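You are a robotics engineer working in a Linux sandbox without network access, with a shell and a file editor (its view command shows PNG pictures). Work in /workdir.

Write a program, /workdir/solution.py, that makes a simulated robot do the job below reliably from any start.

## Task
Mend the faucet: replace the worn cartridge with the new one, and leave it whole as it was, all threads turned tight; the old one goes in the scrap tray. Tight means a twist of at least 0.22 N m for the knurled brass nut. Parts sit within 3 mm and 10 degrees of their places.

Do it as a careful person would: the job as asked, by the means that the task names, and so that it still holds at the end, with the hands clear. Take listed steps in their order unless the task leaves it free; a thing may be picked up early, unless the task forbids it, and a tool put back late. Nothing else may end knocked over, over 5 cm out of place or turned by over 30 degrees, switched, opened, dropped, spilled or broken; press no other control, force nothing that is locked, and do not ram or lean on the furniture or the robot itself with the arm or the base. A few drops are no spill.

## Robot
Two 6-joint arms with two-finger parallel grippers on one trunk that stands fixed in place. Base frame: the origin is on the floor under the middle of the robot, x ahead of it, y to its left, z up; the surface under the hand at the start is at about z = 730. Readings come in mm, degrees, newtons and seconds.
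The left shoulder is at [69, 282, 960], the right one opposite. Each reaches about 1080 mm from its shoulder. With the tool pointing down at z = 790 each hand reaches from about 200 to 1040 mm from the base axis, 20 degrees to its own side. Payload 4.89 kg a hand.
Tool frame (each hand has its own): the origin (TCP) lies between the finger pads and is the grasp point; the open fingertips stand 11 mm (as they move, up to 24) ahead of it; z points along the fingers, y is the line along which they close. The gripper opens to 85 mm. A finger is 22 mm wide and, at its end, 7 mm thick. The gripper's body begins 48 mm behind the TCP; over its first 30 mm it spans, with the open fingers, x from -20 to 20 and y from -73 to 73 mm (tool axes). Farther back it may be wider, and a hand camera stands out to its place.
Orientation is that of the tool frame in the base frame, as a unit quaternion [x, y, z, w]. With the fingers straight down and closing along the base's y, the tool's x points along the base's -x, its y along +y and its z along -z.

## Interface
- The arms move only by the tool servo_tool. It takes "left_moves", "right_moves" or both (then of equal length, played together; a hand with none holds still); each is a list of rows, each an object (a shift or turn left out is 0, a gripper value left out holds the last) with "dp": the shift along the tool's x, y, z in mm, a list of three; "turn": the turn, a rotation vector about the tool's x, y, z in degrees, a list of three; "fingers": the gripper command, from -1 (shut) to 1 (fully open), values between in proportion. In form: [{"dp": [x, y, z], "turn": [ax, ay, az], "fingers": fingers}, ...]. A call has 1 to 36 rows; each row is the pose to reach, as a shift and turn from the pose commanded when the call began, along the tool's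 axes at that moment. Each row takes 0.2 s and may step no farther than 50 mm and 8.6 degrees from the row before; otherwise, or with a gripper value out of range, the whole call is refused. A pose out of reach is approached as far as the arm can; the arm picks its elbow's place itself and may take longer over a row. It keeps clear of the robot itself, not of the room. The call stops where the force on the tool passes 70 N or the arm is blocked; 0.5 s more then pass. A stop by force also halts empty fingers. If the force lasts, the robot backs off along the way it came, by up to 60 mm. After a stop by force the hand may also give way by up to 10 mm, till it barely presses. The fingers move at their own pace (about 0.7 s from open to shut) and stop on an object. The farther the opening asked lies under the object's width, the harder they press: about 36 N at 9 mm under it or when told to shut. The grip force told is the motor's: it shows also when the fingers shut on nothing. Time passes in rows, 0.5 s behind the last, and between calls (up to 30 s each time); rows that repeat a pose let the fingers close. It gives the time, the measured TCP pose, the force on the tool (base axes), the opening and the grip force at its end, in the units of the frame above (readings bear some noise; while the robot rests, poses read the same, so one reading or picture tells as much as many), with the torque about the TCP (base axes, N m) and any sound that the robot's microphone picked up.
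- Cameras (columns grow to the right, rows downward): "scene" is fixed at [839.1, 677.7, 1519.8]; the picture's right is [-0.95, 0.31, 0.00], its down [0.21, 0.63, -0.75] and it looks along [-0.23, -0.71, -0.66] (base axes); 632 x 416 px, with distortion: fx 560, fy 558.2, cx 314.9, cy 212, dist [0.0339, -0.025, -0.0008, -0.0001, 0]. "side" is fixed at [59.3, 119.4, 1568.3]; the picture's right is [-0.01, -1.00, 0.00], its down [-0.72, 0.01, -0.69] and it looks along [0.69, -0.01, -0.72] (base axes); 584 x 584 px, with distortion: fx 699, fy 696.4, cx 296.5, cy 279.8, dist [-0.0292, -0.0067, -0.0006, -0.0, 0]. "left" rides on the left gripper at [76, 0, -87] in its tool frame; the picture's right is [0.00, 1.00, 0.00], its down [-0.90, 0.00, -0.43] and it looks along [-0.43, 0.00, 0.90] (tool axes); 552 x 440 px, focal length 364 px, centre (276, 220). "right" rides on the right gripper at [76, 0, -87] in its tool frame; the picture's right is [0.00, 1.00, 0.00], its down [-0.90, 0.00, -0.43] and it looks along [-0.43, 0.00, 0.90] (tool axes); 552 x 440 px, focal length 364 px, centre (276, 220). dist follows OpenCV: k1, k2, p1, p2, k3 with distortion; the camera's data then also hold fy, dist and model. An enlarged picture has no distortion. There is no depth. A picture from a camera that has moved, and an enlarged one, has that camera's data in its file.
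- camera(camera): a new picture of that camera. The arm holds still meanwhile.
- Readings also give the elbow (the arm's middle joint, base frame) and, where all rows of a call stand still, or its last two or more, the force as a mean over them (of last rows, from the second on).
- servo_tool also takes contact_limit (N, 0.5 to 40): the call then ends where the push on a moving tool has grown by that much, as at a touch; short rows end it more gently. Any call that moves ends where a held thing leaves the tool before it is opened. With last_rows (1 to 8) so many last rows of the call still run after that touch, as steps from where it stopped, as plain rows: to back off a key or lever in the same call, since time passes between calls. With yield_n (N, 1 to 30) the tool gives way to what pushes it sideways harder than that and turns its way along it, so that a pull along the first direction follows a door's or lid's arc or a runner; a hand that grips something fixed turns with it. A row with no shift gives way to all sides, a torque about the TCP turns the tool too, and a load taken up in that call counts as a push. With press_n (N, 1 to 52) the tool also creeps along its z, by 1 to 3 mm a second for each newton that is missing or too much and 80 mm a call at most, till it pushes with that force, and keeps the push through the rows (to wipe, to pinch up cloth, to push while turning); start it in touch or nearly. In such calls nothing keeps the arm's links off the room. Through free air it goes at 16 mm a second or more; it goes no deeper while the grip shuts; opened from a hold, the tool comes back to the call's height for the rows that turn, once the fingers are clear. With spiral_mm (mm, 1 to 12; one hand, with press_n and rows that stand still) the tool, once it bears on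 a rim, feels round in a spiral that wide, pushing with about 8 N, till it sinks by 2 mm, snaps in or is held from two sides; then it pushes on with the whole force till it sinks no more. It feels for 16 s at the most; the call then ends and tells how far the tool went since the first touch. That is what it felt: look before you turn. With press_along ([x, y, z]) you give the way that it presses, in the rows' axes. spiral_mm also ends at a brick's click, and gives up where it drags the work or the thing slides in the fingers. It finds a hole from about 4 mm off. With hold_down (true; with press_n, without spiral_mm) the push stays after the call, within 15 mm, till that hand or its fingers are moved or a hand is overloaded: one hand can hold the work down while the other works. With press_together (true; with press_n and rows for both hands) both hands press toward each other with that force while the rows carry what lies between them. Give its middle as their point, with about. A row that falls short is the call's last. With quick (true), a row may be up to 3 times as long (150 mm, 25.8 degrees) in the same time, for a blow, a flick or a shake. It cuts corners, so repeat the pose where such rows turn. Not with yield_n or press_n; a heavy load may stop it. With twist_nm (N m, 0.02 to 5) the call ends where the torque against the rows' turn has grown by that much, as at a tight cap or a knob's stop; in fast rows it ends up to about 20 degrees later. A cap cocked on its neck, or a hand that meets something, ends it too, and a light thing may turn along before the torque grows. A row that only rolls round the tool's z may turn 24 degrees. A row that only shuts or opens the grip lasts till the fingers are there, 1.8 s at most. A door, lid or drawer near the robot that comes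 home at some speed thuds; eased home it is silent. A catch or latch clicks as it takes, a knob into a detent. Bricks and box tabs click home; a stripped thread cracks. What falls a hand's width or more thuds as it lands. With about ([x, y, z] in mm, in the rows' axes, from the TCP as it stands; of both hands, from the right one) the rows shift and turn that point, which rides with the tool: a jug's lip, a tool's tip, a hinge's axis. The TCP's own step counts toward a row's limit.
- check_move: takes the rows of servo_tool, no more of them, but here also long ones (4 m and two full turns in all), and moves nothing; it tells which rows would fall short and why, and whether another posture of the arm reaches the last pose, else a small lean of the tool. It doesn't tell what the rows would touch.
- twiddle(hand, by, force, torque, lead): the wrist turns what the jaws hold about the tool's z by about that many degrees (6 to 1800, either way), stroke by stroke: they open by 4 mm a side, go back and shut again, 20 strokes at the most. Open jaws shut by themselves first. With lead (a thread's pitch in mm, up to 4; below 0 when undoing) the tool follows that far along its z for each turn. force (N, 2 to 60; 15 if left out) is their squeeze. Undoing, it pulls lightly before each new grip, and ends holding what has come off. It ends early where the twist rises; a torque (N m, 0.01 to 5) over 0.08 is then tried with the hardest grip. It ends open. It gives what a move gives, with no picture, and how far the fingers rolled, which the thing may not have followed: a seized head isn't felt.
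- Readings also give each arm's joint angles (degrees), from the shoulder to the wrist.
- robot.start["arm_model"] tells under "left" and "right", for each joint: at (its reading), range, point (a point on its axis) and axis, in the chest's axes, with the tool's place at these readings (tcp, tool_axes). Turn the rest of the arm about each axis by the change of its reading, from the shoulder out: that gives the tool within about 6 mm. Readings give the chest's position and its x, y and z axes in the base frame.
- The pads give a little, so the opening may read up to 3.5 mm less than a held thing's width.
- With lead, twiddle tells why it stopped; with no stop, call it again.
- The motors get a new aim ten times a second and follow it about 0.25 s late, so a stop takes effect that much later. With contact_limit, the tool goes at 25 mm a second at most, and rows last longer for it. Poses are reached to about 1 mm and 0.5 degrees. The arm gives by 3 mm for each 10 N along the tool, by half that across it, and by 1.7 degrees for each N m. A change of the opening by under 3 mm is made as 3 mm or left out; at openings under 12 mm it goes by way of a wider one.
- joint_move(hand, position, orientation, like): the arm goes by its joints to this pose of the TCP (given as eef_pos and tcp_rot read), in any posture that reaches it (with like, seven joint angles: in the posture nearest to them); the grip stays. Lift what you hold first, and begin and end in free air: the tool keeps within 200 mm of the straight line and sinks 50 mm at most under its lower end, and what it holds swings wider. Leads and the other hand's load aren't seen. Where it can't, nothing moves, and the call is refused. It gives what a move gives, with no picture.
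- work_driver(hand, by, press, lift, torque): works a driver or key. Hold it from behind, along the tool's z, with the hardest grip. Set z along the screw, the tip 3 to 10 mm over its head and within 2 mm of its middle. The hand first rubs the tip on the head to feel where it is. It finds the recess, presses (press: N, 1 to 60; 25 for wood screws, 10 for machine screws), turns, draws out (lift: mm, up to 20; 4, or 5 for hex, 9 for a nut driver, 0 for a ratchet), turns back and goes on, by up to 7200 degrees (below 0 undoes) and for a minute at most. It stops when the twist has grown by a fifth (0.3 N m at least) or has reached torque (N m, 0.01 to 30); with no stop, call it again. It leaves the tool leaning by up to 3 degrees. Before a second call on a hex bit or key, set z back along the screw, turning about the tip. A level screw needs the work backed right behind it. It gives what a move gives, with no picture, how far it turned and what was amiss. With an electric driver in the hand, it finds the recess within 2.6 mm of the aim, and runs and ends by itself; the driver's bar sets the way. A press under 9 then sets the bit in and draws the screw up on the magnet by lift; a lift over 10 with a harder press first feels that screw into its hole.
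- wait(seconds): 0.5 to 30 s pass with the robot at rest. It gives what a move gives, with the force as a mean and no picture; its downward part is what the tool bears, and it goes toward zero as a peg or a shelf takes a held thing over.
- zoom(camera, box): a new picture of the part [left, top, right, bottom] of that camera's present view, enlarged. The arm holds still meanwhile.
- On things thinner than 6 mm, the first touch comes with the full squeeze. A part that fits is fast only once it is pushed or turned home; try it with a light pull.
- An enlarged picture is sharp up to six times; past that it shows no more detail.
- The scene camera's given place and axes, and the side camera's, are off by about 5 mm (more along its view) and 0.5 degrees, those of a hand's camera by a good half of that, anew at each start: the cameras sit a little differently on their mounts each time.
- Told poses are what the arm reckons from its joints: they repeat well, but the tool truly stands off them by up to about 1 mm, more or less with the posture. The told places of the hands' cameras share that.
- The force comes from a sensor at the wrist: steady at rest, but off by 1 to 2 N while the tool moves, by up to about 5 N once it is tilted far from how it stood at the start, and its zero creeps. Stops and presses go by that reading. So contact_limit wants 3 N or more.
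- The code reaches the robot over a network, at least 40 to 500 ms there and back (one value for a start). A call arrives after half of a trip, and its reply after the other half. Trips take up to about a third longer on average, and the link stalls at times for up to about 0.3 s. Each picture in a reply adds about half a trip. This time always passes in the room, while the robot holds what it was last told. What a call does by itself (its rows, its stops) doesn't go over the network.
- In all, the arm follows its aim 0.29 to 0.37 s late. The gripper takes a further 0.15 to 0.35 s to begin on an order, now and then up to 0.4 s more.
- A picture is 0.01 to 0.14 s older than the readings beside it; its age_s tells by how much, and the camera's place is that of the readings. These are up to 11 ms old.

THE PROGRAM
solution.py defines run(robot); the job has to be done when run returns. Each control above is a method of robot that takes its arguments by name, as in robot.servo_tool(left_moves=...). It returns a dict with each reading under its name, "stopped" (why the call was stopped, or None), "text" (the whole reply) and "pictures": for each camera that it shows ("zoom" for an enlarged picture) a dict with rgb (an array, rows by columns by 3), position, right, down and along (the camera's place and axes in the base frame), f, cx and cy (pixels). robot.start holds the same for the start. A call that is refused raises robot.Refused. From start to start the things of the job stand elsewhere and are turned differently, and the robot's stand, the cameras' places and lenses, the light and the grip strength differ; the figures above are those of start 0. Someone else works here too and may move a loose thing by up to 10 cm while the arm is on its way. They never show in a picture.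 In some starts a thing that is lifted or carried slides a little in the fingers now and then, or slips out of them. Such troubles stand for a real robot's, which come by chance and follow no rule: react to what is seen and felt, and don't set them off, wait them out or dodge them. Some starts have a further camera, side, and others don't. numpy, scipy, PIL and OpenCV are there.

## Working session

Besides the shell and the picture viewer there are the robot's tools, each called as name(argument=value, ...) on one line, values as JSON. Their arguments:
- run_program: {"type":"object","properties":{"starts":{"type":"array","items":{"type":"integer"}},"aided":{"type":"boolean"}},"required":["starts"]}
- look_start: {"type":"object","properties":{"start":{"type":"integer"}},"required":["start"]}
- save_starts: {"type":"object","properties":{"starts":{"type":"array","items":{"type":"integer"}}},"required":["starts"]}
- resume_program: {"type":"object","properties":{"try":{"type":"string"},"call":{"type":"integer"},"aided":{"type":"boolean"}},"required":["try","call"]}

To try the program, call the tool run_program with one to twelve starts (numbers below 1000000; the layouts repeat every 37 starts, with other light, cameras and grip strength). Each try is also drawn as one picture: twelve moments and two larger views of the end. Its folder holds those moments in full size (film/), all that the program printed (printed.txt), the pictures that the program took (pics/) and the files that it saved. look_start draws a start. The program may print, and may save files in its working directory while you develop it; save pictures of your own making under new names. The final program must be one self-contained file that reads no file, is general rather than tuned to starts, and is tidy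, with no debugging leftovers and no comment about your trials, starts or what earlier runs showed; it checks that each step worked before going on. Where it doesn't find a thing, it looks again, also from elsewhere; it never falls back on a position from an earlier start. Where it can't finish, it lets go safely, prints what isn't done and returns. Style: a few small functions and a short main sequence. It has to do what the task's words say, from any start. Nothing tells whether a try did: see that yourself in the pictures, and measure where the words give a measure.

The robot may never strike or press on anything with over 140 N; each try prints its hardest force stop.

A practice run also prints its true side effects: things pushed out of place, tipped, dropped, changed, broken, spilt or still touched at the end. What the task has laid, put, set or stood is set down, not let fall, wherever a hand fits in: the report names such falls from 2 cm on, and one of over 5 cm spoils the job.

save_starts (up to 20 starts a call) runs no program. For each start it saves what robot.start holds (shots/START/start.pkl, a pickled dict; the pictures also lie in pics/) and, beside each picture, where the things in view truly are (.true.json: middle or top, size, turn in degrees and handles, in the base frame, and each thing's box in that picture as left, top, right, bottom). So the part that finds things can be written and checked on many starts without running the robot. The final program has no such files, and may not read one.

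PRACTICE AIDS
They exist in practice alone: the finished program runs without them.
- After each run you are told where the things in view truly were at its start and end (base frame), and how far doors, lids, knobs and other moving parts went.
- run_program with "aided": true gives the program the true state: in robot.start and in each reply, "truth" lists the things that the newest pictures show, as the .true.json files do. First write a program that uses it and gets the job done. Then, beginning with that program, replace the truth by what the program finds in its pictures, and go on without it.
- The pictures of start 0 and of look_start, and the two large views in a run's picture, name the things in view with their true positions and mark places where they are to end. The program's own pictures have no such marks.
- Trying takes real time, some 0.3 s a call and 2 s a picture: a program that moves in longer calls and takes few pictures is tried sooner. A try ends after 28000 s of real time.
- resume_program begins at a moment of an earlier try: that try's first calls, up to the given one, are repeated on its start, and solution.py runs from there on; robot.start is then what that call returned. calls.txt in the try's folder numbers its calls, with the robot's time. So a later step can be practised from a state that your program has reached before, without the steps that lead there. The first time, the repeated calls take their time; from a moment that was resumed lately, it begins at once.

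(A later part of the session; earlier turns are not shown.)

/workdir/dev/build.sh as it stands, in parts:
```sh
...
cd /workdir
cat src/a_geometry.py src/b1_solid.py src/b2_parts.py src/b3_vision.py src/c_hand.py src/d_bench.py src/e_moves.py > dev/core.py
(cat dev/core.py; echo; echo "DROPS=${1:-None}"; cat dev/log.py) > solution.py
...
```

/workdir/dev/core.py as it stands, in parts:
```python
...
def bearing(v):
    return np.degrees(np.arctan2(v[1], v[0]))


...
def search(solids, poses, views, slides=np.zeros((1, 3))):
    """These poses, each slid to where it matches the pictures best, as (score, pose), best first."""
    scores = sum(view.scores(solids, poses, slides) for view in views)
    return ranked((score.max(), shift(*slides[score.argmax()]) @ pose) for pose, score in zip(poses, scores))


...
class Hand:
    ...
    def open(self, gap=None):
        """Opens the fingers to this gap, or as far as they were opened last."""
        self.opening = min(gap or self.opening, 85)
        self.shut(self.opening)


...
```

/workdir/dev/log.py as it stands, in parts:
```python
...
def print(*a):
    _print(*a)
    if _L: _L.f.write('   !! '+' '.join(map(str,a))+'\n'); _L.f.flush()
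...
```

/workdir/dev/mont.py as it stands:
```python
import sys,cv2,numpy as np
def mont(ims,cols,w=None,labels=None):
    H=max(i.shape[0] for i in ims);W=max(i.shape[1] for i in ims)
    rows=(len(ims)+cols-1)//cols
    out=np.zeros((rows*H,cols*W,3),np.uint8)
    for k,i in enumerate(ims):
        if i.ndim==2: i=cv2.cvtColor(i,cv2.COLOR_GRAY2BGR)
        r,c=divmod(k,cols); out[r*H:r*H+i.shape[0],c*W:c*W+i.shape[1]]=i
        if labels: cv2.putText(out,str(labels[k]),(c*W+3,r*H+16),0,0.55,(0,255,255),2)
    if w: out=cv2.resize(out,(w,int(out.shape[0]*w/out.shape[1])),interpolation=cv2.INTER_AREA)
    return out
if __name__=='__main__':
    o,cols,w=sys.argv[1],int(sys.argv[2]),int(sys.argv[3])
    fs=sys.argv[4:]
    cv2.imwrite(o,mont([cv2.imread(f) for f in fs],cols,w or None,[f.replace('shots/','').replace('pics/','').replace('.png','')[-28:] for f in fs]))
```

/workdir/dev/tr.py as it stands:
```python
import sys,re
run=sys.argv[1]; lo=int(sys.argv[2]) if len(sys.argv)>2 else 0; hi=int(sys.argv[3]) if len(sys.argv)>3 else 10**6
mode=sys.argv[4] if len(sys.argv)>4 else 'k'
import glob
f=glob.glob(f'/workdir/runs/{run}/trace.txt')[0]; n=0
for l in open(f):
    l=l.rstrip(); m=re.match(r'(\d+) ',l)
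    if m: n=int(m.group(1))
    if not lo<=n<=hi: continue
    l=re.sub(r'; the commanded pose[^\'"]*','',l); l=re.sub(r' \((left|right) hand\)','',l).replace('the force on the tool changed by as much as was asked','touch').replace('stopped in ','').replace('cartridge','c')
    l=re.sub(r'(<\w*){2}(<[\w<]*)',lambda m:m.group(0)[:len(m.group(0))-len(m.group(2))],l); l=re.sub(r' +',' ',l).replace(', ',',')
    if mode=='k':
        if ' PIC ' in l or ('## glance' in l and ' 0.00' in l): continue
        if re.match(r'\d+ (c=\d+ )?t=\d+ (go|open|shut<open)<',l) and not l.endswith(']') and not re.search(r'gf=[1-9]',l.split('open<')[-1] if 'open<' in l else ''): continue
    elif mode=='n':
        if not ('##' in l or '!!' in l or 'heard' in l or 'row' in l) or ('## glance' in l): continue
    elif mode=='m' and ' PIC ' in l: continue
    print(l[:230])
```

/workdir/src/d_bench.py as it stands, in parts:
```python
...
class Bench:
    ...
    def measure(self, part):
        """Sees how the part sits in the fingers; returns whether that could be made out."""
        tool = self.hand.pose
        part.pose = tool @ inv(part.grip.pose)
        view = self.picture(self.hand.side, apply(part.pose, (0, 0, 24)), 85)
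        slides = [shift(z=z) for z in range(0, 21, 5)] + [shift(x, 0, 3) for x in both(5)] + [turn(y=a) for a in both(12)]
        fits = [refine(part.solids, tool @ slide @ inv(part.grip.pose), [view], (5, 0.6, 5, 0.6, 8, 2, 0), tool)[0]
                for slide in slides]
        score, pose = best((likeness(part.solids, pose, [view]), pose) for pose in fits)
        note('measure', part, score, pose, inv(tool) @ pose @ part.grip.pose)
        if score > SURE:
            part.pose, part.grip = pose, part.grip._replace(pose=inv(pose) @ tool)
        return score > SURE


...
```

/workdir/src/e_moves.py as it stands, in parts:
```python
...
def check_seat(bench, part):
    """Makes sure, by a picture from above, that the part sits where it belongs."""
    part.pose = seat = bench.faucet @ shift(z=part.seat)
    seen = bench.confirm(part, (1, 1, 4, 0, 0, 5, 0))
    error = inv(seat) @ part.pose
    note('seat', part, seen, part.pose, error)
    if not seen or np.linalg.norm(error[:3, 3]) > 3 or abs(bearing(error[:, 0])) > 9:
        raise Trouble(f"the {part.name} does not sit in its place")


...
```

```bash
cd /workdir; cp old/solution_v4_final.py solution.py; grep -n "70 N\|passe\|limit\|blocked" runs/022_start104/trace.txt | cut -c1-300; python3 dev/tr.py 022_start104 195 260 m | cut -c1-220
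```

```text
292:241 c=45 t=548 push_on l p=[688.2, 104.6, 909.5] F=[3.4, -1.8, 4.3] Tz=0.07 gap=8.4 gf=0.1 q7=90.2 ['heard: snap', 'stops so far: 1, the hardest at 70 N', 'stopped in row 6 (left hand): the force on the tool passed its limit at 70 N (the readings are from after the stop); the commanded pose is n
293:242 c=45 t=550 go<push_on l p=[687.6, 104.7, 926.7] F=[-0.2, -1.4, 0.0] Tz=0.04 gap=0.0 gf=0.0 q7=90.2 ['stops so far: 1, the hardest at 70 N']
294:243 c=45 t=552 shut<open<push_on l p=[687.4, 104.6, 927.3] F=[0.0, -0.9, -0.2] Tz=0.02 gap=70.4 gf=0.1 q7=90.2 ['stops so far: 1, the hardest at 70 N']
295:244 c=45 t=553 go<push_on l p=[684.9, 105.6, 967.2] F=[0.1, -0.2, -0.3] Tz=0.0 gap=70.4 gf=0.0 q7=90.2 ['stops so far: 1, the hardest at 70 N']
300:246 c=45 t=556 draw_back<stand_by l p=[685.3, 105.3, 1079.7] F=[0.4, -0.8, -0.1] Tz=0.0 gap=70.4 gf=0.1 q7=90.2 ['stops so far: 1, the hardest at 70 N']
301:247 c=45 t=560 go<go_aloft<stand_by l p=[684.8, 105.3, 1199.8] F=[0.5, -0.5, 0.1] Tz=0.0 gap=70.4 gf=0.0 q7=0.1 ['stops so far: 1, the hardest at 70 N']
302:248 c=45 t=564 go<go_aloft<stand_by l p=[410.6, 420.8, 1200.4] F=[0.0, -0.8, -0.1] Tz=0.01 gap=70.4 gf=0.1 q7=-0.4 ['stops so far: 1, the hardest at 70 N']
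195 c=43 t=464 shut<open<grip_nut l p=[687.0,106.5,842.3] F=[-0.5,-1.0,0.0] Tz=0.0 gap=70.4 gf=0.0 q7=-154.7
196 c=43 t=468 roll<grip_nut<screw_on l p=[685.8,104.7,840.9] F=[-0.1,0.1,-0.2] Tz=0.01 gap=70.4 gf=0.1 q7=155.1
197 c=43 t=469 go<settle<grip_nut l p=[685.9,105.7,842.0] F=[0.0,-0.6,0.4] Tz=0.02 gap=70.4 gf=0.1 q7=154.9
198 c=43 t=471 shut<grip_nut<screw_on l p=[686.1,105.9,842.0] F=[-0.2,2.2,0.5] Tz=0.0 gap=54.0 gf=20.2 q7=154.9
199 c=43 t=472 screw_on l p=[686.1,105.9,841.9] F=[-0.3,3.1,2.9] Tz=0.01 gap=53.6 gf=20.2 q7=154.9
200 c=43 t=476 roll<screw_on l p=[686.3,106.1,840.7] F=[1.8,0.9,0.3] Tz=-0.02 gap=54.0 gf=20.2 q7=5.7 ['row 15: the torque grew by the amount asked']
201 c=43 t=477 shut<open<grip_nut l p=[685.4,106.5,840.7] F=[0.0,-1.0,0.2] Tz=0.0 gap=70.4 gf=0.0 q7=6.5
202 c=43 t=479 roll<grip_nut<screw_on l p=[685.5,106.5,840.7] F=[0.5,-0.9,-0.1] Tz=0.01 gap=70.4 gf=0.0 q7=60.6
203 c=43 t=480 go<settle<grip_nut l p=[685.3,105.6,841.9] F=[0.4,-0.3,-0.3] Tz=0.0 gap=70.4 gf=0.1 q7=60.7
204 c=43 t=481 go<settle<grip_nut l p=[685.1,105.4,840.6] F=[0.5,-0.4,-0.2] Tz=0.0 gap=70.4 gf=0.1 q7=60.2
205 c=43 t=482 go<settle<grip_nut l p=[686.0,105.2,840.8] F=[0.0,-0.6,0.0] Tz=0.0 gap=70.4 gf=0.0 q7=60.2
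206 c=43 t=485 shut<grip_nut<screw_on l p=[685.5,105.8,841.8] F=[0.3,1.8,3.7] Tz=-0.04 gap=53.2 gf=49.8 q7=60.1
207 c=43 t=486 roll<screw_on l p=[685.4,105.8,841.8] F=[-0.7,3.2,0.6] Tz=0.0 gap=53.2 gf=49.5 q7=58.2
208 c=43 t=487 roll<screw_on l p=[685.3,105.7,841.7] F=[-0.8,2.7,-0.2] Tz=0.04 gap=52.8 gf=49.5 q7=56.6
209 c=43 t=488 roll<screw_on l p=[685.1,105.5,841.7] F=[-4.4,3.2,0.1] Tz=0.14 gap=52.8 gf=48.8 q7=54.7
210 c=43 t=489 roll<screw_on l p=[685.1,105.6,841.7] F=[-3.9,1.4,0.8] Tz=0.12 gap=52.8 gf=47.9 q7=53.6
211 c=43 t=490 roll<screw_on l p=[685.3,105.8,841.7] F=[-2.8,2.0,0.1] Tz=-0.02 gap=52.4 gf=46.8 q7=51.5
212 c=43 t=491 roll<screw_on l p=[685.2,105.8,841.6] F=[-1.6,2.7,0.3] Tz=0.18 gap=52.4 gf=45.9 q7=49.8
213 c=43 t=492 roll<screw_on l p=[685.2,105.8,841.6] F=[-5.2,4.6,1.1] Tz=0.38 gap=52.0 gf=46.0 q7=48.8
214 c=43 t=493 roll<screw_on l p=[685.1,105.7,841.6] F=[-2.1,2.8,-0.2] Tz=0.38 gap=52.0 gf=45.8 q7=47.9
215 c=43 t=494 roll<screw_on l p=[685.1,105.7,841.6] F=[-4.7,4.5,-0.3] Tz=0.35 gap=52.0 gf=46.6 q7=47.1
216 c=43 t=495 roll<screw_on l p=[685.1,105.7,841.6] F=[-3.7,4.1,1.3] Tz=0.52 gap=52.0 gf=45.8 q7=46.4
217 c=43 t=498 shut<open<let_go l p=[685.1,105.7,841.6] F=[0.4,-0.6,-0.5] Tz=0.0 gap=70.8 gf=0.0 q7=46.3
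218 c=43 t=500 draw_back<let_go<screw_on l p=[685.5,105.2,968.3] F=[0.4,-0.7,-0.7] Tz=-0.01 gap=70.8 gf=0.0 q7=45.3
 ## confirm nut 0.90 p=[685.5 105.2 817.4] yaw=136.6 tilt=0.0 TRUE [686.0,106.0,831.0] 16 t0
 ## seat nut 1.00 p=[685.5 105.2 817.4] yaw=136.6 tilt=0.0 d=[0.16 0.2 0.38] r=[0. 0. 1.52] TRUE [686.0,106.0,831.0] 16 t0
 ## grip handle 48.00 p=[792.6 162.3 752. ] yaw=150.1 tilt=0.0 TRUE [826.0,144.0,758.0] 150 t0
220 c=44 t=504 go<take<fetch l p=[791.9,162.8,968.4] F=[0.0,-1.2,0.2] Tz=0.01 gap=70.8 gf=0.1 q7=-20.3
221 c=44 t=505 shut<open<take l p=[791.9,162.7,968.6] F=[0.0,-0.7,0.1] Tz=0.0 gap=60.8 gf=0.0 q7=-20.3
222 c=44 t=507 go<take<fetch l p=[793.2,162.5,822.2] F=[0.5,-0.7,0.5] Tz=0.03 gap=60.8 gf=0.1 q7=-20.3
 ## confirm handle 0.86 p=[792.5 162.2 730. ] yaw=150.0 tilt=0.0 TRUE [826.0,144.0,758.0] 150 t0
224 c=44 t=512 take<fetch<put_on_faucet l p=[792.8,162.4,754.8] F=[0.3,-0.9,0.4] Tz=0.02 gap=60.8 gf=0.1 q7=-20.8
225 c=44 t=513 go<settle<take l p=[792.6,162.4,751.8] F=[0.4,-0.6,0.4] Tz=0.03 gap=60.8 gf=0.1 q7=-20.8
226 c=44 t=515 shut<take<fetch l p=[792.6,162.1,751.9] F=[-0.1,0.1,0.3] Tz=0.01 gap=48.0 gf=50.1 q7=-20.8
227 c=44 t=519 go<lift<take l p=[792.3,161.9,781.6] F=[0.3,-0.7,-1.7] Tz=0.01 gap=48.0 gf=50.6 q7=-20.7
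228 c=44 t=520 go<carry<lift l p=[792.4,162.0,811.9] F=[0.4,-0.4,-1.4] Tz=0.0 gap=48.0 gf=50.3 q7=-20.7
229 c=44 t=524 go<carry<put_on_faucet l p=[685.0,105.4,917.0] F=[0.3,-0.4,-1.7] Tz=0.0 gap=48.0 gf=50.2 q7=-29.1
 ## measure handle 0.84 p=[684.9 104.8 895.2] yaw=135.9 tilt=0.5 d=[-0.24 -0.71 -0.24] r=[-0.18 0.18 -0.69] TRUE [712.0,79.0,923.0] 136 t1
231 c=45 t=526 go<settle<put_on_faucet l p=[685.9,105.1,907.7] F=[1.0,-0.8,-0.7] Tz=0.01 gap=48.0 gf=49.7 q7=-29.8
232 c=45 t=527 go<settle<put_on_faucet l p=[686.4,106.2,908.3] F=[0.5,-0.7,-1.0] Tz=0.0 gap=48.0 gf=49.6 q7=-29.9
233 c=45 t=531 feel<put_on_faucet<push_on l p=[686.7,105.9,869.5] F=[-2.5,-0.1,10.2] Tz=0.02 gap=48.0 gf=50.4 q7=-29.9
 ## lowered handle 1.34 p=[686.4 105.2 847.7] yaw=135.3 tilt=0.1 TRUE [713.0,79.0,875.0] 135 t0
234 c=45 t=533 shut<open<let_go l p=[686.6,106.0,869.7] F=[-0.1,-0.9,0.3] Tz=0.02 gap=60.4 gf=0.1 q7=-29.9
235 c=45 t=535 draw_back<let_go<put_on_faucet l p=[686.2,106.0,968.3] F=[0.2,-0.3,-0.3] Tz=0.0 gap=60.4 gf=0.1 q7=-29.9
236 c=45 t=540 go<push_on l p=[674.0,109.2,968.0] F=[0.3,-0.9,0.2] Tz=0.03 gap=60.4 gf=0.1 q7=82.2
237 c=45 t=542 go<push_on l p=[673.2,108.6,967.9] F=[0.0,-1.1,0.1] Tz=0.04 gap=60.4 gf=0.2 q7=89.7
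238 c=45 t=544 shut<push_on l p=[673.2,108.6,967.9] F=[0.3,-0.8,0.1] Tz=0.03 gap=0.0 gf=40.9 q7=89.7
239 c=45 t=545 go<settle<push_on l p=[686.3,105.1,917.2] F=[0.2,-0.7,0.3] Tz=0.05 gap=0.0 gf=40.6 q7=90.2
240 c=45 t=547 feel<push_on l p=[686.0,105.2,909.2] F=[0.4,-1.3,1.4] Tz=0.07 gap=0.0 gf=41.0 q7=90.2 ["row 5: touch's line,as far along as th"]
241 c=45 t=548 push_on l p=[688.2,104.6,909.5] F=[3.4,-1.8,4.3] Tz=0.07 gap=8.4 gf=0.1 q7=90.2 ['heard: snap','stops so far: 1,the hardest at 70 N','row 6: the force on the tool passed its limit at 70 N (the readings are
242 c=45 t=550 go<push_on l p=[687.6,104.7,926.7] F=[-0.2,-1.4,0.0] Tz=0.04 gap=0.0 gf=0.0 q7=90.2 ['stops so far: 1,the hardest at 70 N']
243 c=45 t=552 shut<open<push_on l p=[687.4,104.6,927.3] F=[0.0,-0.9,-0.2] Tz=0.02 gap=70.4 gf=0.1 q7=90.2 ['stops so far: 1,the hardest at 70 N']
244 c=45 t=553 go<push_on l p=[684.9,105.6,967.2] F=[0.1,-0.2,-0.3] Tz=0.0 gap=70.4 gf=0.0 q7=90.2 ['stops so far: 1,the hardest at 70 N']
 ## confirm handle 0.90 p=[686. 105.3 846.6] yaw=135.4 tilt=0.0 TRUE [713.0,79.0,874.0] 135 t0
 ## seat handle 1.00 p=[686. 105.3 846.6] yaw=135.4 tilt=0.0 d=[-0.13 -0.17 0.16] r=[0. 0. 0.33] TRUE [713.0,79.0,874.0] 135 t0
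 !! The faucet is mended.
246 c=45 t=556 draw_back<stand_by l p=[685.3,105.3,1079.7] F=[0.4,-0.8,-0.1] Tz=0.0 gap=70.4 gf=0.1 q7=90.2 ['stops so far: 1,the hardest at 70 N']
247 c=45 t=560 go<go_aloft<stand_by l p=[684.8,105.3,1199.8] F=[0.5,-0.5,0.1] Tz=0.0 gap=70.4 gf=0.0 q7=0.1 ['stops so far: 1,the hardest at 70 N']
248 c=45 t=564 go<go_aloft<stand_by l p=[410.6,420.8,1200.4] F=[0.0,-0.8,-0.1] Tz=0.01 gap=70.4 gf=0.1 q7=-0.4 ['stops so far: 1,the hardest at 70 N']
```

```bash
cd /workdir; for r in runs/02[02]*; do echo $r; grep -E "^[0-9]+ c=[0-9]+ t=[0-9]+ (feel<push_on|push_on) " $r/trace.txt | sed 's/; the commanded.*//; s/stopped in//; s/the force on the tool//' | cut -c1-190; done; grep -l "stops so far" runs/*/trace.txt
```

```text
runs/020_start12
243 c=77 t=567 feel<push_on r p=[609.1, -511.1, 909.1] F=[0.6, 0.0, 0.9] Tz=0.02 gap=0.0 gf=31.6 q7=90.1 [" row 5 (right hand):  changed by as much as was asked
244 c=77 t=570 push_on r p=[609.1, -511.0, 907.8] F=[-5.9, 2.7, 29.9] Tz=0.05 gap=0.0 gf=31.6 q7=90.1 ['heard: snap']
runs/020_start14
276 c=85 t=652 feel<push_on l p=[661.0, 89.8, 909.5] F=[0.4, 0.2, 0.9] Tz=-0.06 gap=0.0 gf=38.8 q7=90.1 [" row 5 (left hand):  changed by as much as was asked
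277 c=85 t=656 push_on l p=[660.9, 89.8, 908.2] F=[-4.4, 2.8, 31.2] Tz=-0.07 gap=0.0 gf=38.9 q7=90.1 ['heard: snap']
runs/020_start17
209 c=49 t=442 feel<push_on l p=[545.4, 35.4, 909.4] F=[-0.7, 1.0, 0.9] Tz=0.0 gap=0.0 gf=30.7 q7=90.2 [" row 5 (left hand):  changed by as much as was asked
210 c=49 t=445 push_on l p=[545.9, 35.1, 908.0] F=[-2.9, 3.9, 28.9] Tz=-0.02 gap=0.0 gf=30.4 q7=90.2 ['heard: snap']
runs/020_start20
runs/020_start22
256 c=89 t=561 feel<push_on l p=[757.0, 34.2, 909.4] F=[-0.9, 0.0, 1.8] Tz=0.02 gap=0.0 gf=40.9 q7=90.1 [" row 5 (left hand):  changed by as much as was asked
257 c=89 t=564 push_on l p=[757.2, 34.1, 908.5] F=[-2.3, 2.2, 29.6] Tz=-0.01 gap=0.0 gf=40.2 q7=90.1 
258 c=89 t=567 push_on l p=[757.2, 34.2, 907.7] F=[-3.9, 3.0, 38.8] Tz=0.0 gap=0.0 gf=40.9 q7=90.1 ['heard: snap']
runs/020_start25
259 c=61 t=586 feel<push_on l p=[661.2, -9.9, 909.5] F=[0.4, -0.5, 1.7] Tz=0.03 gap=0.0 gf=27.9 q7=90.0 [" row 5 (left hand):  changed by as much as was asked
260 c=61 t=590 push_on l p=[661.2, -9.5, 907.9] F=[-5.6, 2.7, 30.6] Tz=0.01 gap=0.0 gf=27.1 q7=89.9 ['heard: snap']
runs/020_start26
209 c=46 t=441 feel<push_on l p=[615.9, 35.1, 909.6] F=[0.5, 0.2, 2.5] Tz=0.0 gap=0.0 gf=17.9 q7=90.0 [" row 5 (left hand):  changed by as much as was asked
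210 c=46 t=444 push_on l p=[615.8, 35.4, 908.1] F=[-4.4, 2.8, 29.7] Tz=0.03 gap=0.0 gf=17.9 q7=90.0 ['heard: snap']
runs/020_start28
225 c=54 t=488 feel<push_on l p=[686.2, 33.0, 910.2] F=[-0.5, -0.1, 2.3] Tz=0.02 gap=0.0 gf=40.2 q7=90.4 [" row 5 (left hand):  changed by as much as was asked
226 c=54 t=491 push_on l p=[686.8, 32.9, 909.3] F=[-2.3, 1.8, 30.5] Tz=0.02 gap=0.0 gf=40.4 q7=90.4 
227 c=54 t=495 push_on l p=[686.3, 33.2, 908.5] F=[-5.2, 2.5, 40.2] Tz=0.03 gap=0.0 gf=41.0 q7=90.4 ['heard: snap']
runs/020_start3
236 c=68 t=484 feel<push_on l p=[615.4, 36.0, 909.9] F=[0.5, 0.9, 2.0] Tz=-0.04 gap=0.0 gf=29.5 q7=90.1 [" row 5 (left hand):  changed by as much as was asked
237 c=68 t=487 push_on l p=[615.2, 35.7, 908.4] F=[-3.6, 3.8, 29.4] Tz=-0.07 gap=0.0 gf=29.9 q7=90.2 ['heard: snap']
runs/020_start4
227 c=57 t=487 feel<push_on l p=[810.5, 38.4, 910.1] F=[-0.4, 0.3, 1.2] Tz=0.01 gap=0.0 gf=27.1 q7=90.0 [" row 5 (left hand):  changed by as much as was asked
228 c=57 t=490 push_on l p=[810.2, 38.5, 908.6] F=[-3.5, 3.8, 30.0] Tz=0.01 gap=0.0 gf=26.8 q7=90.0 ['heard: snap']
runs/020_start5
290 c=79 t=671 feel<push_on r p=[760.6, -11.1, 909.5] F=[-0.1, -0.3, 1.5] Tz=0.0 gap=0.0 gf=40.6 q7=-90.0 [" row 5 (right hand):  changed by as much as was asked
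291 c=79 t=674 push_on r p=[760.5, -11.1, 908.0] F=[-4.8, -2.5, 30.3] Tz=-0.05 gap=0.0 gf=40.1 q7=-90.1 ['heard: snap']
runs/020_start7
277 c=61 t=570 feel<push_on l p=[791.8, -1.4, 909.1] F=[1.0, 0.2, 1.2] Tz=-0.03 gap=0.0 gf=33.3 q7=90.0 [" row 5 (left hand):  changed by as much as was asked
278 c=61 t=573 push_on l p=[791.7, -1.4, 907.6] F=[-4.5, 3.4, 29.4] Tz=-0.06 gap=0.0 gf=33.6 q7=89.9 ['heard: snap']
runs/022_start102
229 c=42 t=476 feel<push_on l p=[687.4, 34.5, 909.1] F=[-0.5, 0.4, 1.8] Tz=-0.01 gap=0.0 gf=35.6 q7=90.0 [" row 5 (left hand):  changed by as much as was asked
230 c=42 t=479 push_on l p=[688.0, 34.5, 907.5] F=[-2.4, 2.5, 30.0] Tz=-0.04 gap=0.0 gf=36.1 q7=89.9 ['heard: snap']
runs/022_start104
240 c=45 t=547 feel<push_on l p=[686.0, 105.2, 909.2] F=[0.4, -1.3, 1.4] Tz=0.07 gap=0.0 gf=41.0 q7=90.2 [" row 5 (left hand):  changed by as much as was asked
241 c=45 t=548 push_on l p=[688.2, 104.6, 909.5] F=[3.4, -1.8, 4.3] Tz=0.07 gap=8.4 gf=0.1 q7=90.2 ['heard: snap', 'stops so far: 1, the hardest at 70 N', ' row 6 (left hand):  passed its li
runs/022_start32
211 c=40 t=452 feel<push_on r p=[611.1, -58.7, 909.8] F=[-0.3, 0.2, 2.1] Tz=-0.01 gap=0.0 gf=29.4 q7=-89.7 [" row 5 (right hand):  changed by as much as was asked
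212 c=40 t=455 push_on r p=[611.1, -58.5, 908.2] F=[-5.8, 0.4, 31.5] Tz=-0.04 gap=0.0 gf=29.2 q7=-89.7 ['heard: snap']
runs/016_start14/trace.txt
runs/016_start19/trace.txt
runs/022_start104/trace.txt
```

```bash
cd /workdir; ls runs/021_start104/pics | grep png | tr '\n' ' '; grep -h "stops so far" runs/016_start14/trace.txt | head -1 | cut -c1-260;  grep -h "stops so far" runs/016_start19/trace.txt | head -1 | cut -c1-260; cat dev/sh.py
```

```text
000_left.png 000_right.png 000_scene.png 000_side.png 001_zoom.png 003_zoom.png 004_zoom.png 014_zoom.png 017_zoom.png 020_zoom.png 023_zoom.png 025_left.png 028_left.png 030_left.png 033_left.png 036_zoom.png 040_zoom.png 043_zoom.png 047_zoom.png 052_zoom.png 063_left.png 064_zoom.png 070_zoom.png 112_left.png 113_zoom.png 119_zoom.png 123_zoom.png 131_left.png 132_zoom.png 138_zoom.png 139_zoom.png 144_zoom.png 156_zoom.png 166_zoom.png 171_zoom.png 182_zoom.png 234_zoom.png 238_zoom.png 246_zoom.png 251_zoom.png 267_zoom.png 196 c=30 t=436 push_on l p=[659.6, 90.2, 908.3] F=[0.1, 0.7, 2.1] Tz=-0.02 gap=13.6 gf=0.2 q7=-72.8 ['heard: snap', 'stops so far: 1, the hardest at 70 N', 'stopped in row 9 (left hand): the force on the tool passed its limit at 70 N (the readings are from aft
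254 c=53 t=514 push_on r p=[756.9, -108.4, 908.6] F=[-1.7, -0.2, 3.2] Tz=0.0 gap=14.0 gf=0.0 q7=59.7 ['heard: snap', 'stops so far: 1, the hardest at 70 N', 'stopped in row 8 (right hand): the force on the tool passed its limit at 70 N (the readings are from a
# sh.py cols width run:n,n,... run:n...
import sys,cv2
from tf import load
from mont import mont
ims=[];lab=[]
for a in sys.argv[3:]:
    run,ns=a.split(':'); by={e['n']:e for e in load(run)}
    for n in ns.split(','): ims.append(by[int(n)]['pic']['rgb'][...,::-1]); lab.append(f'{run[-7:]} {n}')
cv2.imwrite('m1.png',mont(ims,int(sys.argv[1]),int(sys.argv[2]),lab))
```

```bash
cd /workdir; python3 - <<'E'
import cv2,numpy as np
ims=[cv2.resize(cv2.imread(f'runs/021_start104/pics/{n}_zoom.png'),(500,400)) for n in '156 166 171 182 234 238 246 251 267'.split()]
cv2.imwrite('dev/m1.png',np.vstack([np.hstack(ims[i:i+3]) for i in (0,3,6)]))
E
```

```text
(no output)
```

View /workdir/dev/m1.png

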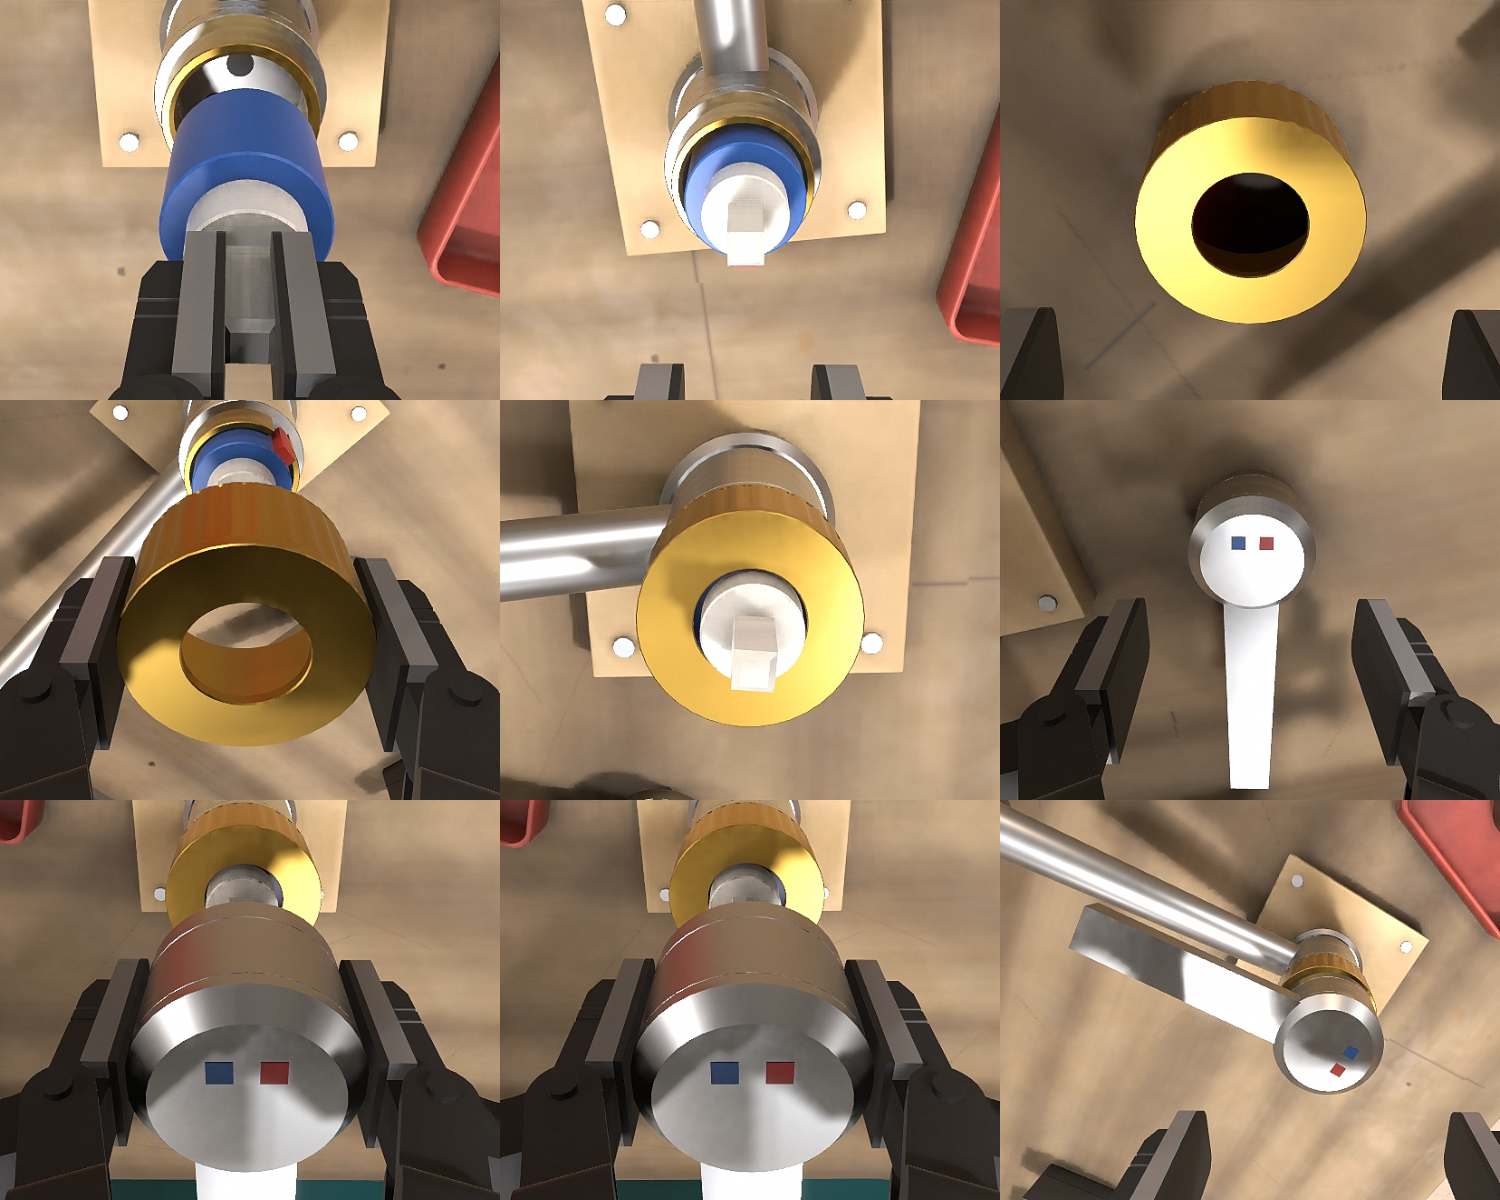

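```bash
cd /workdir; python3 - <<'E'
import glob,re,numpy as np
for f in sorted(glob.glob('runs/0[12]*/trace.txt')):
    if f<'runs/018': continue
    L=open(f).read().split('\n'); fy=None; out=''
    for l in L:
        if '## faucet faucet' in l: fy=float(re.search(r'yaw=(\S+)',l).group(1)); ty=float(re.search(r'TRUE \[.*\] (\S+)',l).group(1)) if 'TRUE' in l else np.nan; out=f'faucet {fy-ty:5.1f}'
        m=re.search(r'## (measure|seat) (new|handle)\D*([\d.]+).* d=\[(.*?)\] r=\[(.*?)\](?: TRUE \[.*\] (\S+))?',l)
        if m:
            r=np.array(m.group(5).split(),float); d=np.array(m.group(4).split(),float)
            if m.group(1)=='seat': out+=f" | SEAT {m.group(2)[:3]} {r[2]:4.1f} true {(float(m.group(6))-ty+180)%360-180:.0f} d{np.hypot(*d[:2]):.1f}"
            else: out+=f" {m.group(2)[0]}{r[2]:.1f}"
    print(f[5:16],out[:170])
E
```

```text
018_start20 faucet   0.6
018_start21 faucet   0.4 h0.3 n0.2 n-2.0 | SEAT new -1.7 true -2 d0.2 h1.2 | SEAT han -0.3 true 0 d0.1
018_start22 faucet  -0.2 h-0.2 n-0.1 | SEAT new -0.3 true 0 d0.7 h-0.2 | SEAT han -0.2 true 0 d0.3
018_start23 faucet  -0.2 h0.3 n0.8 n-3.6 | SEAT new -4.0 true -4 d0.9 h-1.2 | SEAT han -0.1 true 0 d0.8
018_start25 faucet   0.0 h0.2 n-0.6 | SEAT new -0.7 true 0 d0.8 h-0.7 | SEAT han  0.5 true 0 d0.4
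018_start26 faucet   0.0 h0.1 n-0.0 | SEAT new -0.5 true 0 d0.6
018_start27 faucet  -0.1 h0.0 n-0.5 | SEAT new -1.0 true -1 d0.4 h-0.1 | SEAT han  0.1 true 0 d0.1
018_start28 faucet  -0.3 h-0.2 n1.1 | SEAT new  0.5 true 0 d0.8 h-0.4 | SEAT han  0.7 true 1 d0.2
018_start3/ faucet  -0.1 h0.1 n0.3 | SEAT new  0.1 true 0 d1.4 h0.1 | SEAT han  0.2 true 0 d0.2
018_start4/ faucet   0.1 h0.4 n2.0 n-0.4 | SEAT new -0.4 true 0 d0.5 h-1.0 | SEAT han  0.2 true 0 d0.4
018_start5/ faucet  -0.4 h0.1 n1.8
018_start9/ faucet   0.2 h0.2 n0.1 n-0.2 | SEAT new -0.0 true 0 d0.1 h-0.5 | SEAT han -0.4 true 0 d0.1
019_start0/ faucet   0.0 n-1.0 n-0.1 | SEAT new -0.4 true 0 d0.5 h1.0 | SEAT han  0.1 true 0 d0.1
019_start1/ faucet   0.4 h0.3 n-0.2 n-0.8 | SEAT new -0.4 true 0 d0.3 h2.5 h-0.1 h0.2 | SEAT han  0.2 true 0 d0.2
019_start10 faucet   0.1 h1.1 n-1.6 n-0.5 | SEAT new -0.4 true -1 d0.7 h1.0 | SEAT han -0.4 true 0 d0.2
019_start12 faucet   0.0 h0.4 h0.6 n-0.0 | SEAT new -0.3 true 0 d0.4 h-0.5 | SEAT han  0.0 true 0 d0.1
019_start20 faucet   0.1 n-1.8 | SEAT new -1.8 true -2 d0.4 h0.1 h-0.2 h-4.3 h0.7 h-0.7 | SEAT han -0.2 true 0 d0.4
019_start25 faucet   0.2 h-0.2 n-0.5 n2.7 | SEAT new  1.5 true 3 d0.9
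019_start26 faucet   0.3 h0.4 n-1.5 n0.2 n0.8 | SEAT new  1.1 true 1 d0.3
019_start29 faucet   0.2 h0.1 n-0.5 n-0.2 | SEAT new -0.4 true 0 d0.9
019_start5/ faucet  -0.4 n-1.2 | SEAT new -1.3 true -1 d0.7
019_start7/ faucet   0.3 h0.7 n-0.1 n-0.1 | SEAT new -0.3 true 0 d0.3 h0.4 | SEAT han  0.5 true 1 d0.2
020_start12 faucet   0.0 h0.4 n-0.3 | SEAT new  0.2 true 0 d0.5 h-0.4 | SEAT han  0.0 true 0 d0.2
020_start14 faucet   0.0 h0.1 n-0.6 | SEAT new -0.4 true -1 d1.2 h4.4 h0.5 h-0.3 h-2.6 | SEAT han  0.1 true 0 d0.2
020_start17 faucet  -0.1 h0.1 n0.1 | SEAT new  0.2 true 0 d0.1 h1.0 | SEAT han -0.2 true 0 d0.1
020_start20 faucet   0.2 h-0.0 n-1.5 | SEAT new -1.9 true -1 d0.6
020_start22 faucet   0.4 h1.0 n-0.3 | SEAT new -0.3 true 0 d0.5 h-0.3 | SEAT han  0.3 true 0 d0.1
020_start25 faucet   0.2 h0.2 n-0.6 n-0.1 | SEAT new -0.5 true 0 d0.9 h0.6 | SEAT han  0.2 true 0 d0.2
020_start26 faucet   0.3 h0.2 n0.1 | SEAT new  0.4 true 1 d1.1 h0.3 | SEAT han  0.1 true 0 d0.4
020_start28 faucet  -0.1 h-0.2 n2.0 | SEAT new  2.1 true 2 d0.4 h-0.4 | SEAT han  0.2 true 0 d0.1
020_start3/ faucet   0.4 h0.0 n0.0 | SEAT new  0.2 true 0 d0.8 h-0.0 | SEAT han -1.2 true -1 d0.3
020_start4/ faucet   0.3 h0.2 n-1.0 n-0.4 | SEAT new -0.1 true 0 d0.8 h-2.0 | SEAT han  0.4 true 0 d0.2
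020_start5/ faucet  -0.4 h-1.7 n4.3 n-0.8 | SEAT new -1.1 true -1 d0.3 h-0.2 | SEAT han  0.0 true 0 d0.1
020_start7/ faucet   0.5 h0.5 n-0.6 n-0.3 | SEAT new -0.2 true 0 d1.0 h-1.3 | SEAT han  0.1 true 0 d0.2
022_start10 faucet   0.3 h0.0 n-0.4 | SEAT new  0.3 true 0 d0.8 h-0.1 | SEAT han  0.2 true 0 d0.1
022_start10 faucet   0.1 h0.0 n2.2 | SEAT new  3.0 true 2 d0.9 h-0.7 | SEAT han  0.3 true 0 d0.2
022_start32 faucet  -0.2 h-0.3 n0.1 | SEAT new -0.1 true 0 d0.6 h0.1 | SEAT han  0.2 true 0 d0.4
```

```bash
cd /workdir; python3 - <<'E'
p='src/d_bench.py'; s=open(p).read()
assert "(5, 0.6, 5, 0.6, 8, 2, 0)" in s
s=s.replace("(5, 0.6, 5, 0.6, 8, 2, 0)","(5, 0.6, 5, 0.6, 8, 0, 0)"); open(p,'w').write(s)
p='src/e_moves.py'; s=open(p).read()
old="""    if not seen or np.linalg.norm(error[:3, 3]) > 3 or abs(bearing(error[:, 0])) > 9:"""
new="""    if not seen or np.linalg.norm(error[:3, 3]) > 3 or (part is not bench.nut and abs(bearing(error[:, 0])) > 4):"""
assert old in s
s=s.replace(old,new); open(p,'w').write(s)
E
python3 -c "import mujoco; print(mujoco.__version__)" 2>&1; grep -h "## seat nut" runs/02*/trace.txt | cut -c1-120 | head -20; cat dev/tq.py dev/tp.py
```

```text
3.10.0
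   ## seat nut 1.00 p=[ 609.2 -511.7  816.8] yaw=87.1 tilt=0.0 d=[-0.34  0.21 -0.19] r=[ 0.    0.   -2.91] TRUE [610.0, 
   ## seat nut 1.00 p=[660.4  90.2 817. ] yaw=88.9 tilt=0.0 d=[-0.11  0.14 -0.02] r=[ 0.    0.   -1.08] TRUE [660.0, 90.
   ## seat nut 1.00 p=[545.   35.5 817.4] yaw=134.3 tilt=0.0 d=[-0.02  0.24  0.42] r=[ 0.    0.   -0.63] TRUE [544.0, 35
   ## seat nut 1.00 p=[ 609.2 -509.8  817.6] yaw=87.2 tilt=0.0 d=[ 0.34 -0.17  0.58] r=[ 0.    0.   -2.96] TRUE [610.0, 
   ## seat nut 1.00 p=[756.1  34.5 816.8] yaw=135.5 tilt=0.0 d=[-0.07 -0.19 -0.19] r=[0.   0.   0.02] TRUE [757.0, 35.0,
   ## seat nut 1.00 p=[660.8  -9.3 816.8] yaw=91.5 tilt=0.0 d=[ 0.34 -0.13 -0.19] r=[0.   0.   1.26] TRUE [660.0, -10.0,
   ## seat nut 1.00 p=[615.4  35.7 817.4] yaw=136.0 tilt=0.0 d=[ 0.2  -0.19  0.36] r=[0.   0.   0.66] TRUE [615.0, 35.0,
   ## seat nut 1.00 p=[685.8  33.3 817. ] yaw=134.4 tilt=0.0 d=[ 0.02  0.01 -0.02] r=[ 0.   0.  -0.5] TRUE [686.0, 35.0,
   ## seat nut 1.00 p=[614.7  35.7 817.2] yaw=131.7 tilt=0.0 d=[-0.11  0.27  0.25] r=[ 0.    0.   -3.64] TRUE [615.0, 35
   ## seat nut 1.00 p=[809.5  38.3 817. ] yaw=88.3 tilt=0.0 d=[0.15 0.38 0.02] r=[ 0.    0.   -2.06] TRUE [810.0, 40.0, 
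   ## seat nut 1.00 p=[759.6 -11.5 816.9] yaw=90.3 tilt=0.0 d=[-0.03  0.16 -0.13] r=[0.   0.   0.69] TRUE [760.0, -10.0,
   ## seat nut 1.00 p=[791.2  -1.3 817.2] yaw=136.5 tilt=0.0 d=[0.1  0.23 0.18] r=[0.   0.   0.99] TRUE [792.0, 0.0, 831
   ## seat nut 1.00 p=[686.3  35.1 817.2] yaw=134.9 tilt=0.0 d=[0.23 0.   0.17] r=[ 0.    0.   -0.39] TRUE [686.0, 35.0,
   ## seat nut 1.00 p=[685.5 105.2 817.4] yaw=136.6 tilt=0.0 d=[0.16 0.2  0.38] r=[0.   0.   1.52] TRUE [686.0, 106.0, 8
   ## seat nut 1.00 p=[610.6 -58.8 816.5] yaw=88.3 tilt=0.0 d=[ 0.11 -0.05 -0.54] r=[ 0.    0.   -1.51] TRUE [610.0, -60
# planner coverage for tumbled parts
from tp import *
seed=int(sys.argv[1]); rng=np.random.default_rng(seed); names=sys.argv[3:] or ['new','nut','handle']; tally={}
for it in range(int(sys.argv[2])):
    s=int(rng.integers(36)); b=setup(s); nm=names[it%len(names)]; part=getattr(b,nm)
    for p in (b.handle,b.nut): dry(b,p,partial(free_spots,b,p,[0]))
    b.worn.pose=b.tray.pose@shift(z=4)
    if nm in('nut','handle'): b.new.pose=b.faucet@shift(z=76)
    if nm=='handle': b.nut.pose=b.faucet@shift(z=87)
    k=int(rng.choice(list(part.lies))); R_=part.rests(k); rest=R_[rng.integers(len(R_))]
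    while True:
        xy=rng.uniform((-210,-250),(190,220)); z=PLATE if abs(xy).max()<50 else 0
        part.pose=b.faucet@shift(*xy,z)@turn(z=rng.uniform(0,360))@rest@turn(z=rng.uniform(60,300) if nm=='new' else 0)
        if clearance((part.solids,part.pose),b.things(part))>-0.3: break
    c=clearance((part.solids,part.pose),b.things(part)); sp=b.hand.posture(above(shift(*part.middle())@DOWN))[0]
    t0=time.time(); out=dry(b,part,goals_for(b,part)); ok=out[-1] not in('NONE','LOOP'); tally.setdefault((nm,k),[]).append(ok); tally.setdefault('helper',[]).append('H' in str(out).replace('PUSH',''))
    if not ok or time.time()-t0>60 or 'PUSH' in str(out): print(s,nm,k,xy.round(),f'c={c:.0f} sp={sp:.0f}',*out,f'{time.time()-t0:.0f}s',flush=True)
print({k:f'{sum(v)}/{len(v)}' for k,v in tally.items()})
import sys,time
from util import start,things
from core import *
np.set_printoptions(suppress=True,precision=0,linewidth=200)
class R: pass
def setup(s):
    r=R(); r.start=start(s); T=things(s); b=Bench(r)
    P=lambda n:shift(*T[n].get('centre',T[n].get('top'))[:2],730)@turn(z=T[n]['yaw']-90)
    b.faucet=P('knurled brass nut'); b.new.pose=P('new cartridge'); b.tray.pose=P('scrap tray') if 'scrap tray' in T else b.faucet@shift(50,-137)
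    def spare(hand):
        places = [(b.faucet, 0)] + [(part.pose, 90) for part in (b.new, b.tray) if part.pose is not None]
        return min(hand.posture(above(shift(*pose[:3, 3]) @ DOWN))[0] + by_leaning for pose, by_leaning in places)
    b.helper,b.main=sorted(b.hands.values(),key=spare); b.hand=b.main
    for part in (b.worn,b.nut,b.handle): part.pose = b.faucet @ shift(z=part.seat)
    return b
def dry(b,part,goals):
    out=[]
    for _ in range(7):
        targets=[goals]+[partial(free_spots,b,part,[a]) for a in tilts(part)]
        grip,target=next((c for c in ((choose(b,part,t),t) for t in targets) if c[0]),(None,None))
        if not grip:
            h,a,e=next(pushes(b,part),(None,)*3)
            if h is None: return out+['NONE']
            d=(e-a)[:3,3]; d=d-8*unit(d); part.pose=shift(*d)@part.pose; out.append(f"PUSH{'H'*(h is b.helper)}{d@b.faucet[:3,:2]}/{lean(a):.0f}"); continue
        l0=lean(part.pose@grip.pose); part.pose=next(target(grip)); l=inv(b.faucet)@part.pose; out.append(f"{"H"*(grip.hand is b.helper)}{grip.width}/{l0:.0f}/{lean(part.pose@grip.pose):.0f}>{l[0,3]:.0f},{l[1,3]:.0f},t{tilt(l):.0f}")
        if target is goals: return out
        if 10<tilt(part.pose)<40: part.pose=upright(part.pose)
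    return out+['LOOP']
def goals_for(b,part):
    seat=b.faucet@shift(z=part.seat)
    if part is b.worn: return lambda g:(p for a in (0,90) for p in headings(b,part,g,apply(b.tray.pose,(0,0,4)),rest_for(part,g,a)))
    if part is b.nut: return lambda g:headings(b,part,g,seat[:3,3]+(0,0,5),np.eye(4))
    return lambda g:iter([seat]*way_is_free(b,part,seat,g))
if __name__=='__main__':
  for s in map(int,sys.argv[1:]):
    b=setup(s); t0=time.time(); out=[s,b.hand.side[0]]
    for part in (b.handle,b.nut): out+=dry(b,part,partial(free_spots,b,part,[0]))
    for part in (b.worn,b.new,b.nut,b.handle): out+=['|']+[x.split('>')[0] for x in dry(b,part,goals_for(b,part))]
    print(*out,f'{time.time()-t0:.1f}s',flush=True)
```

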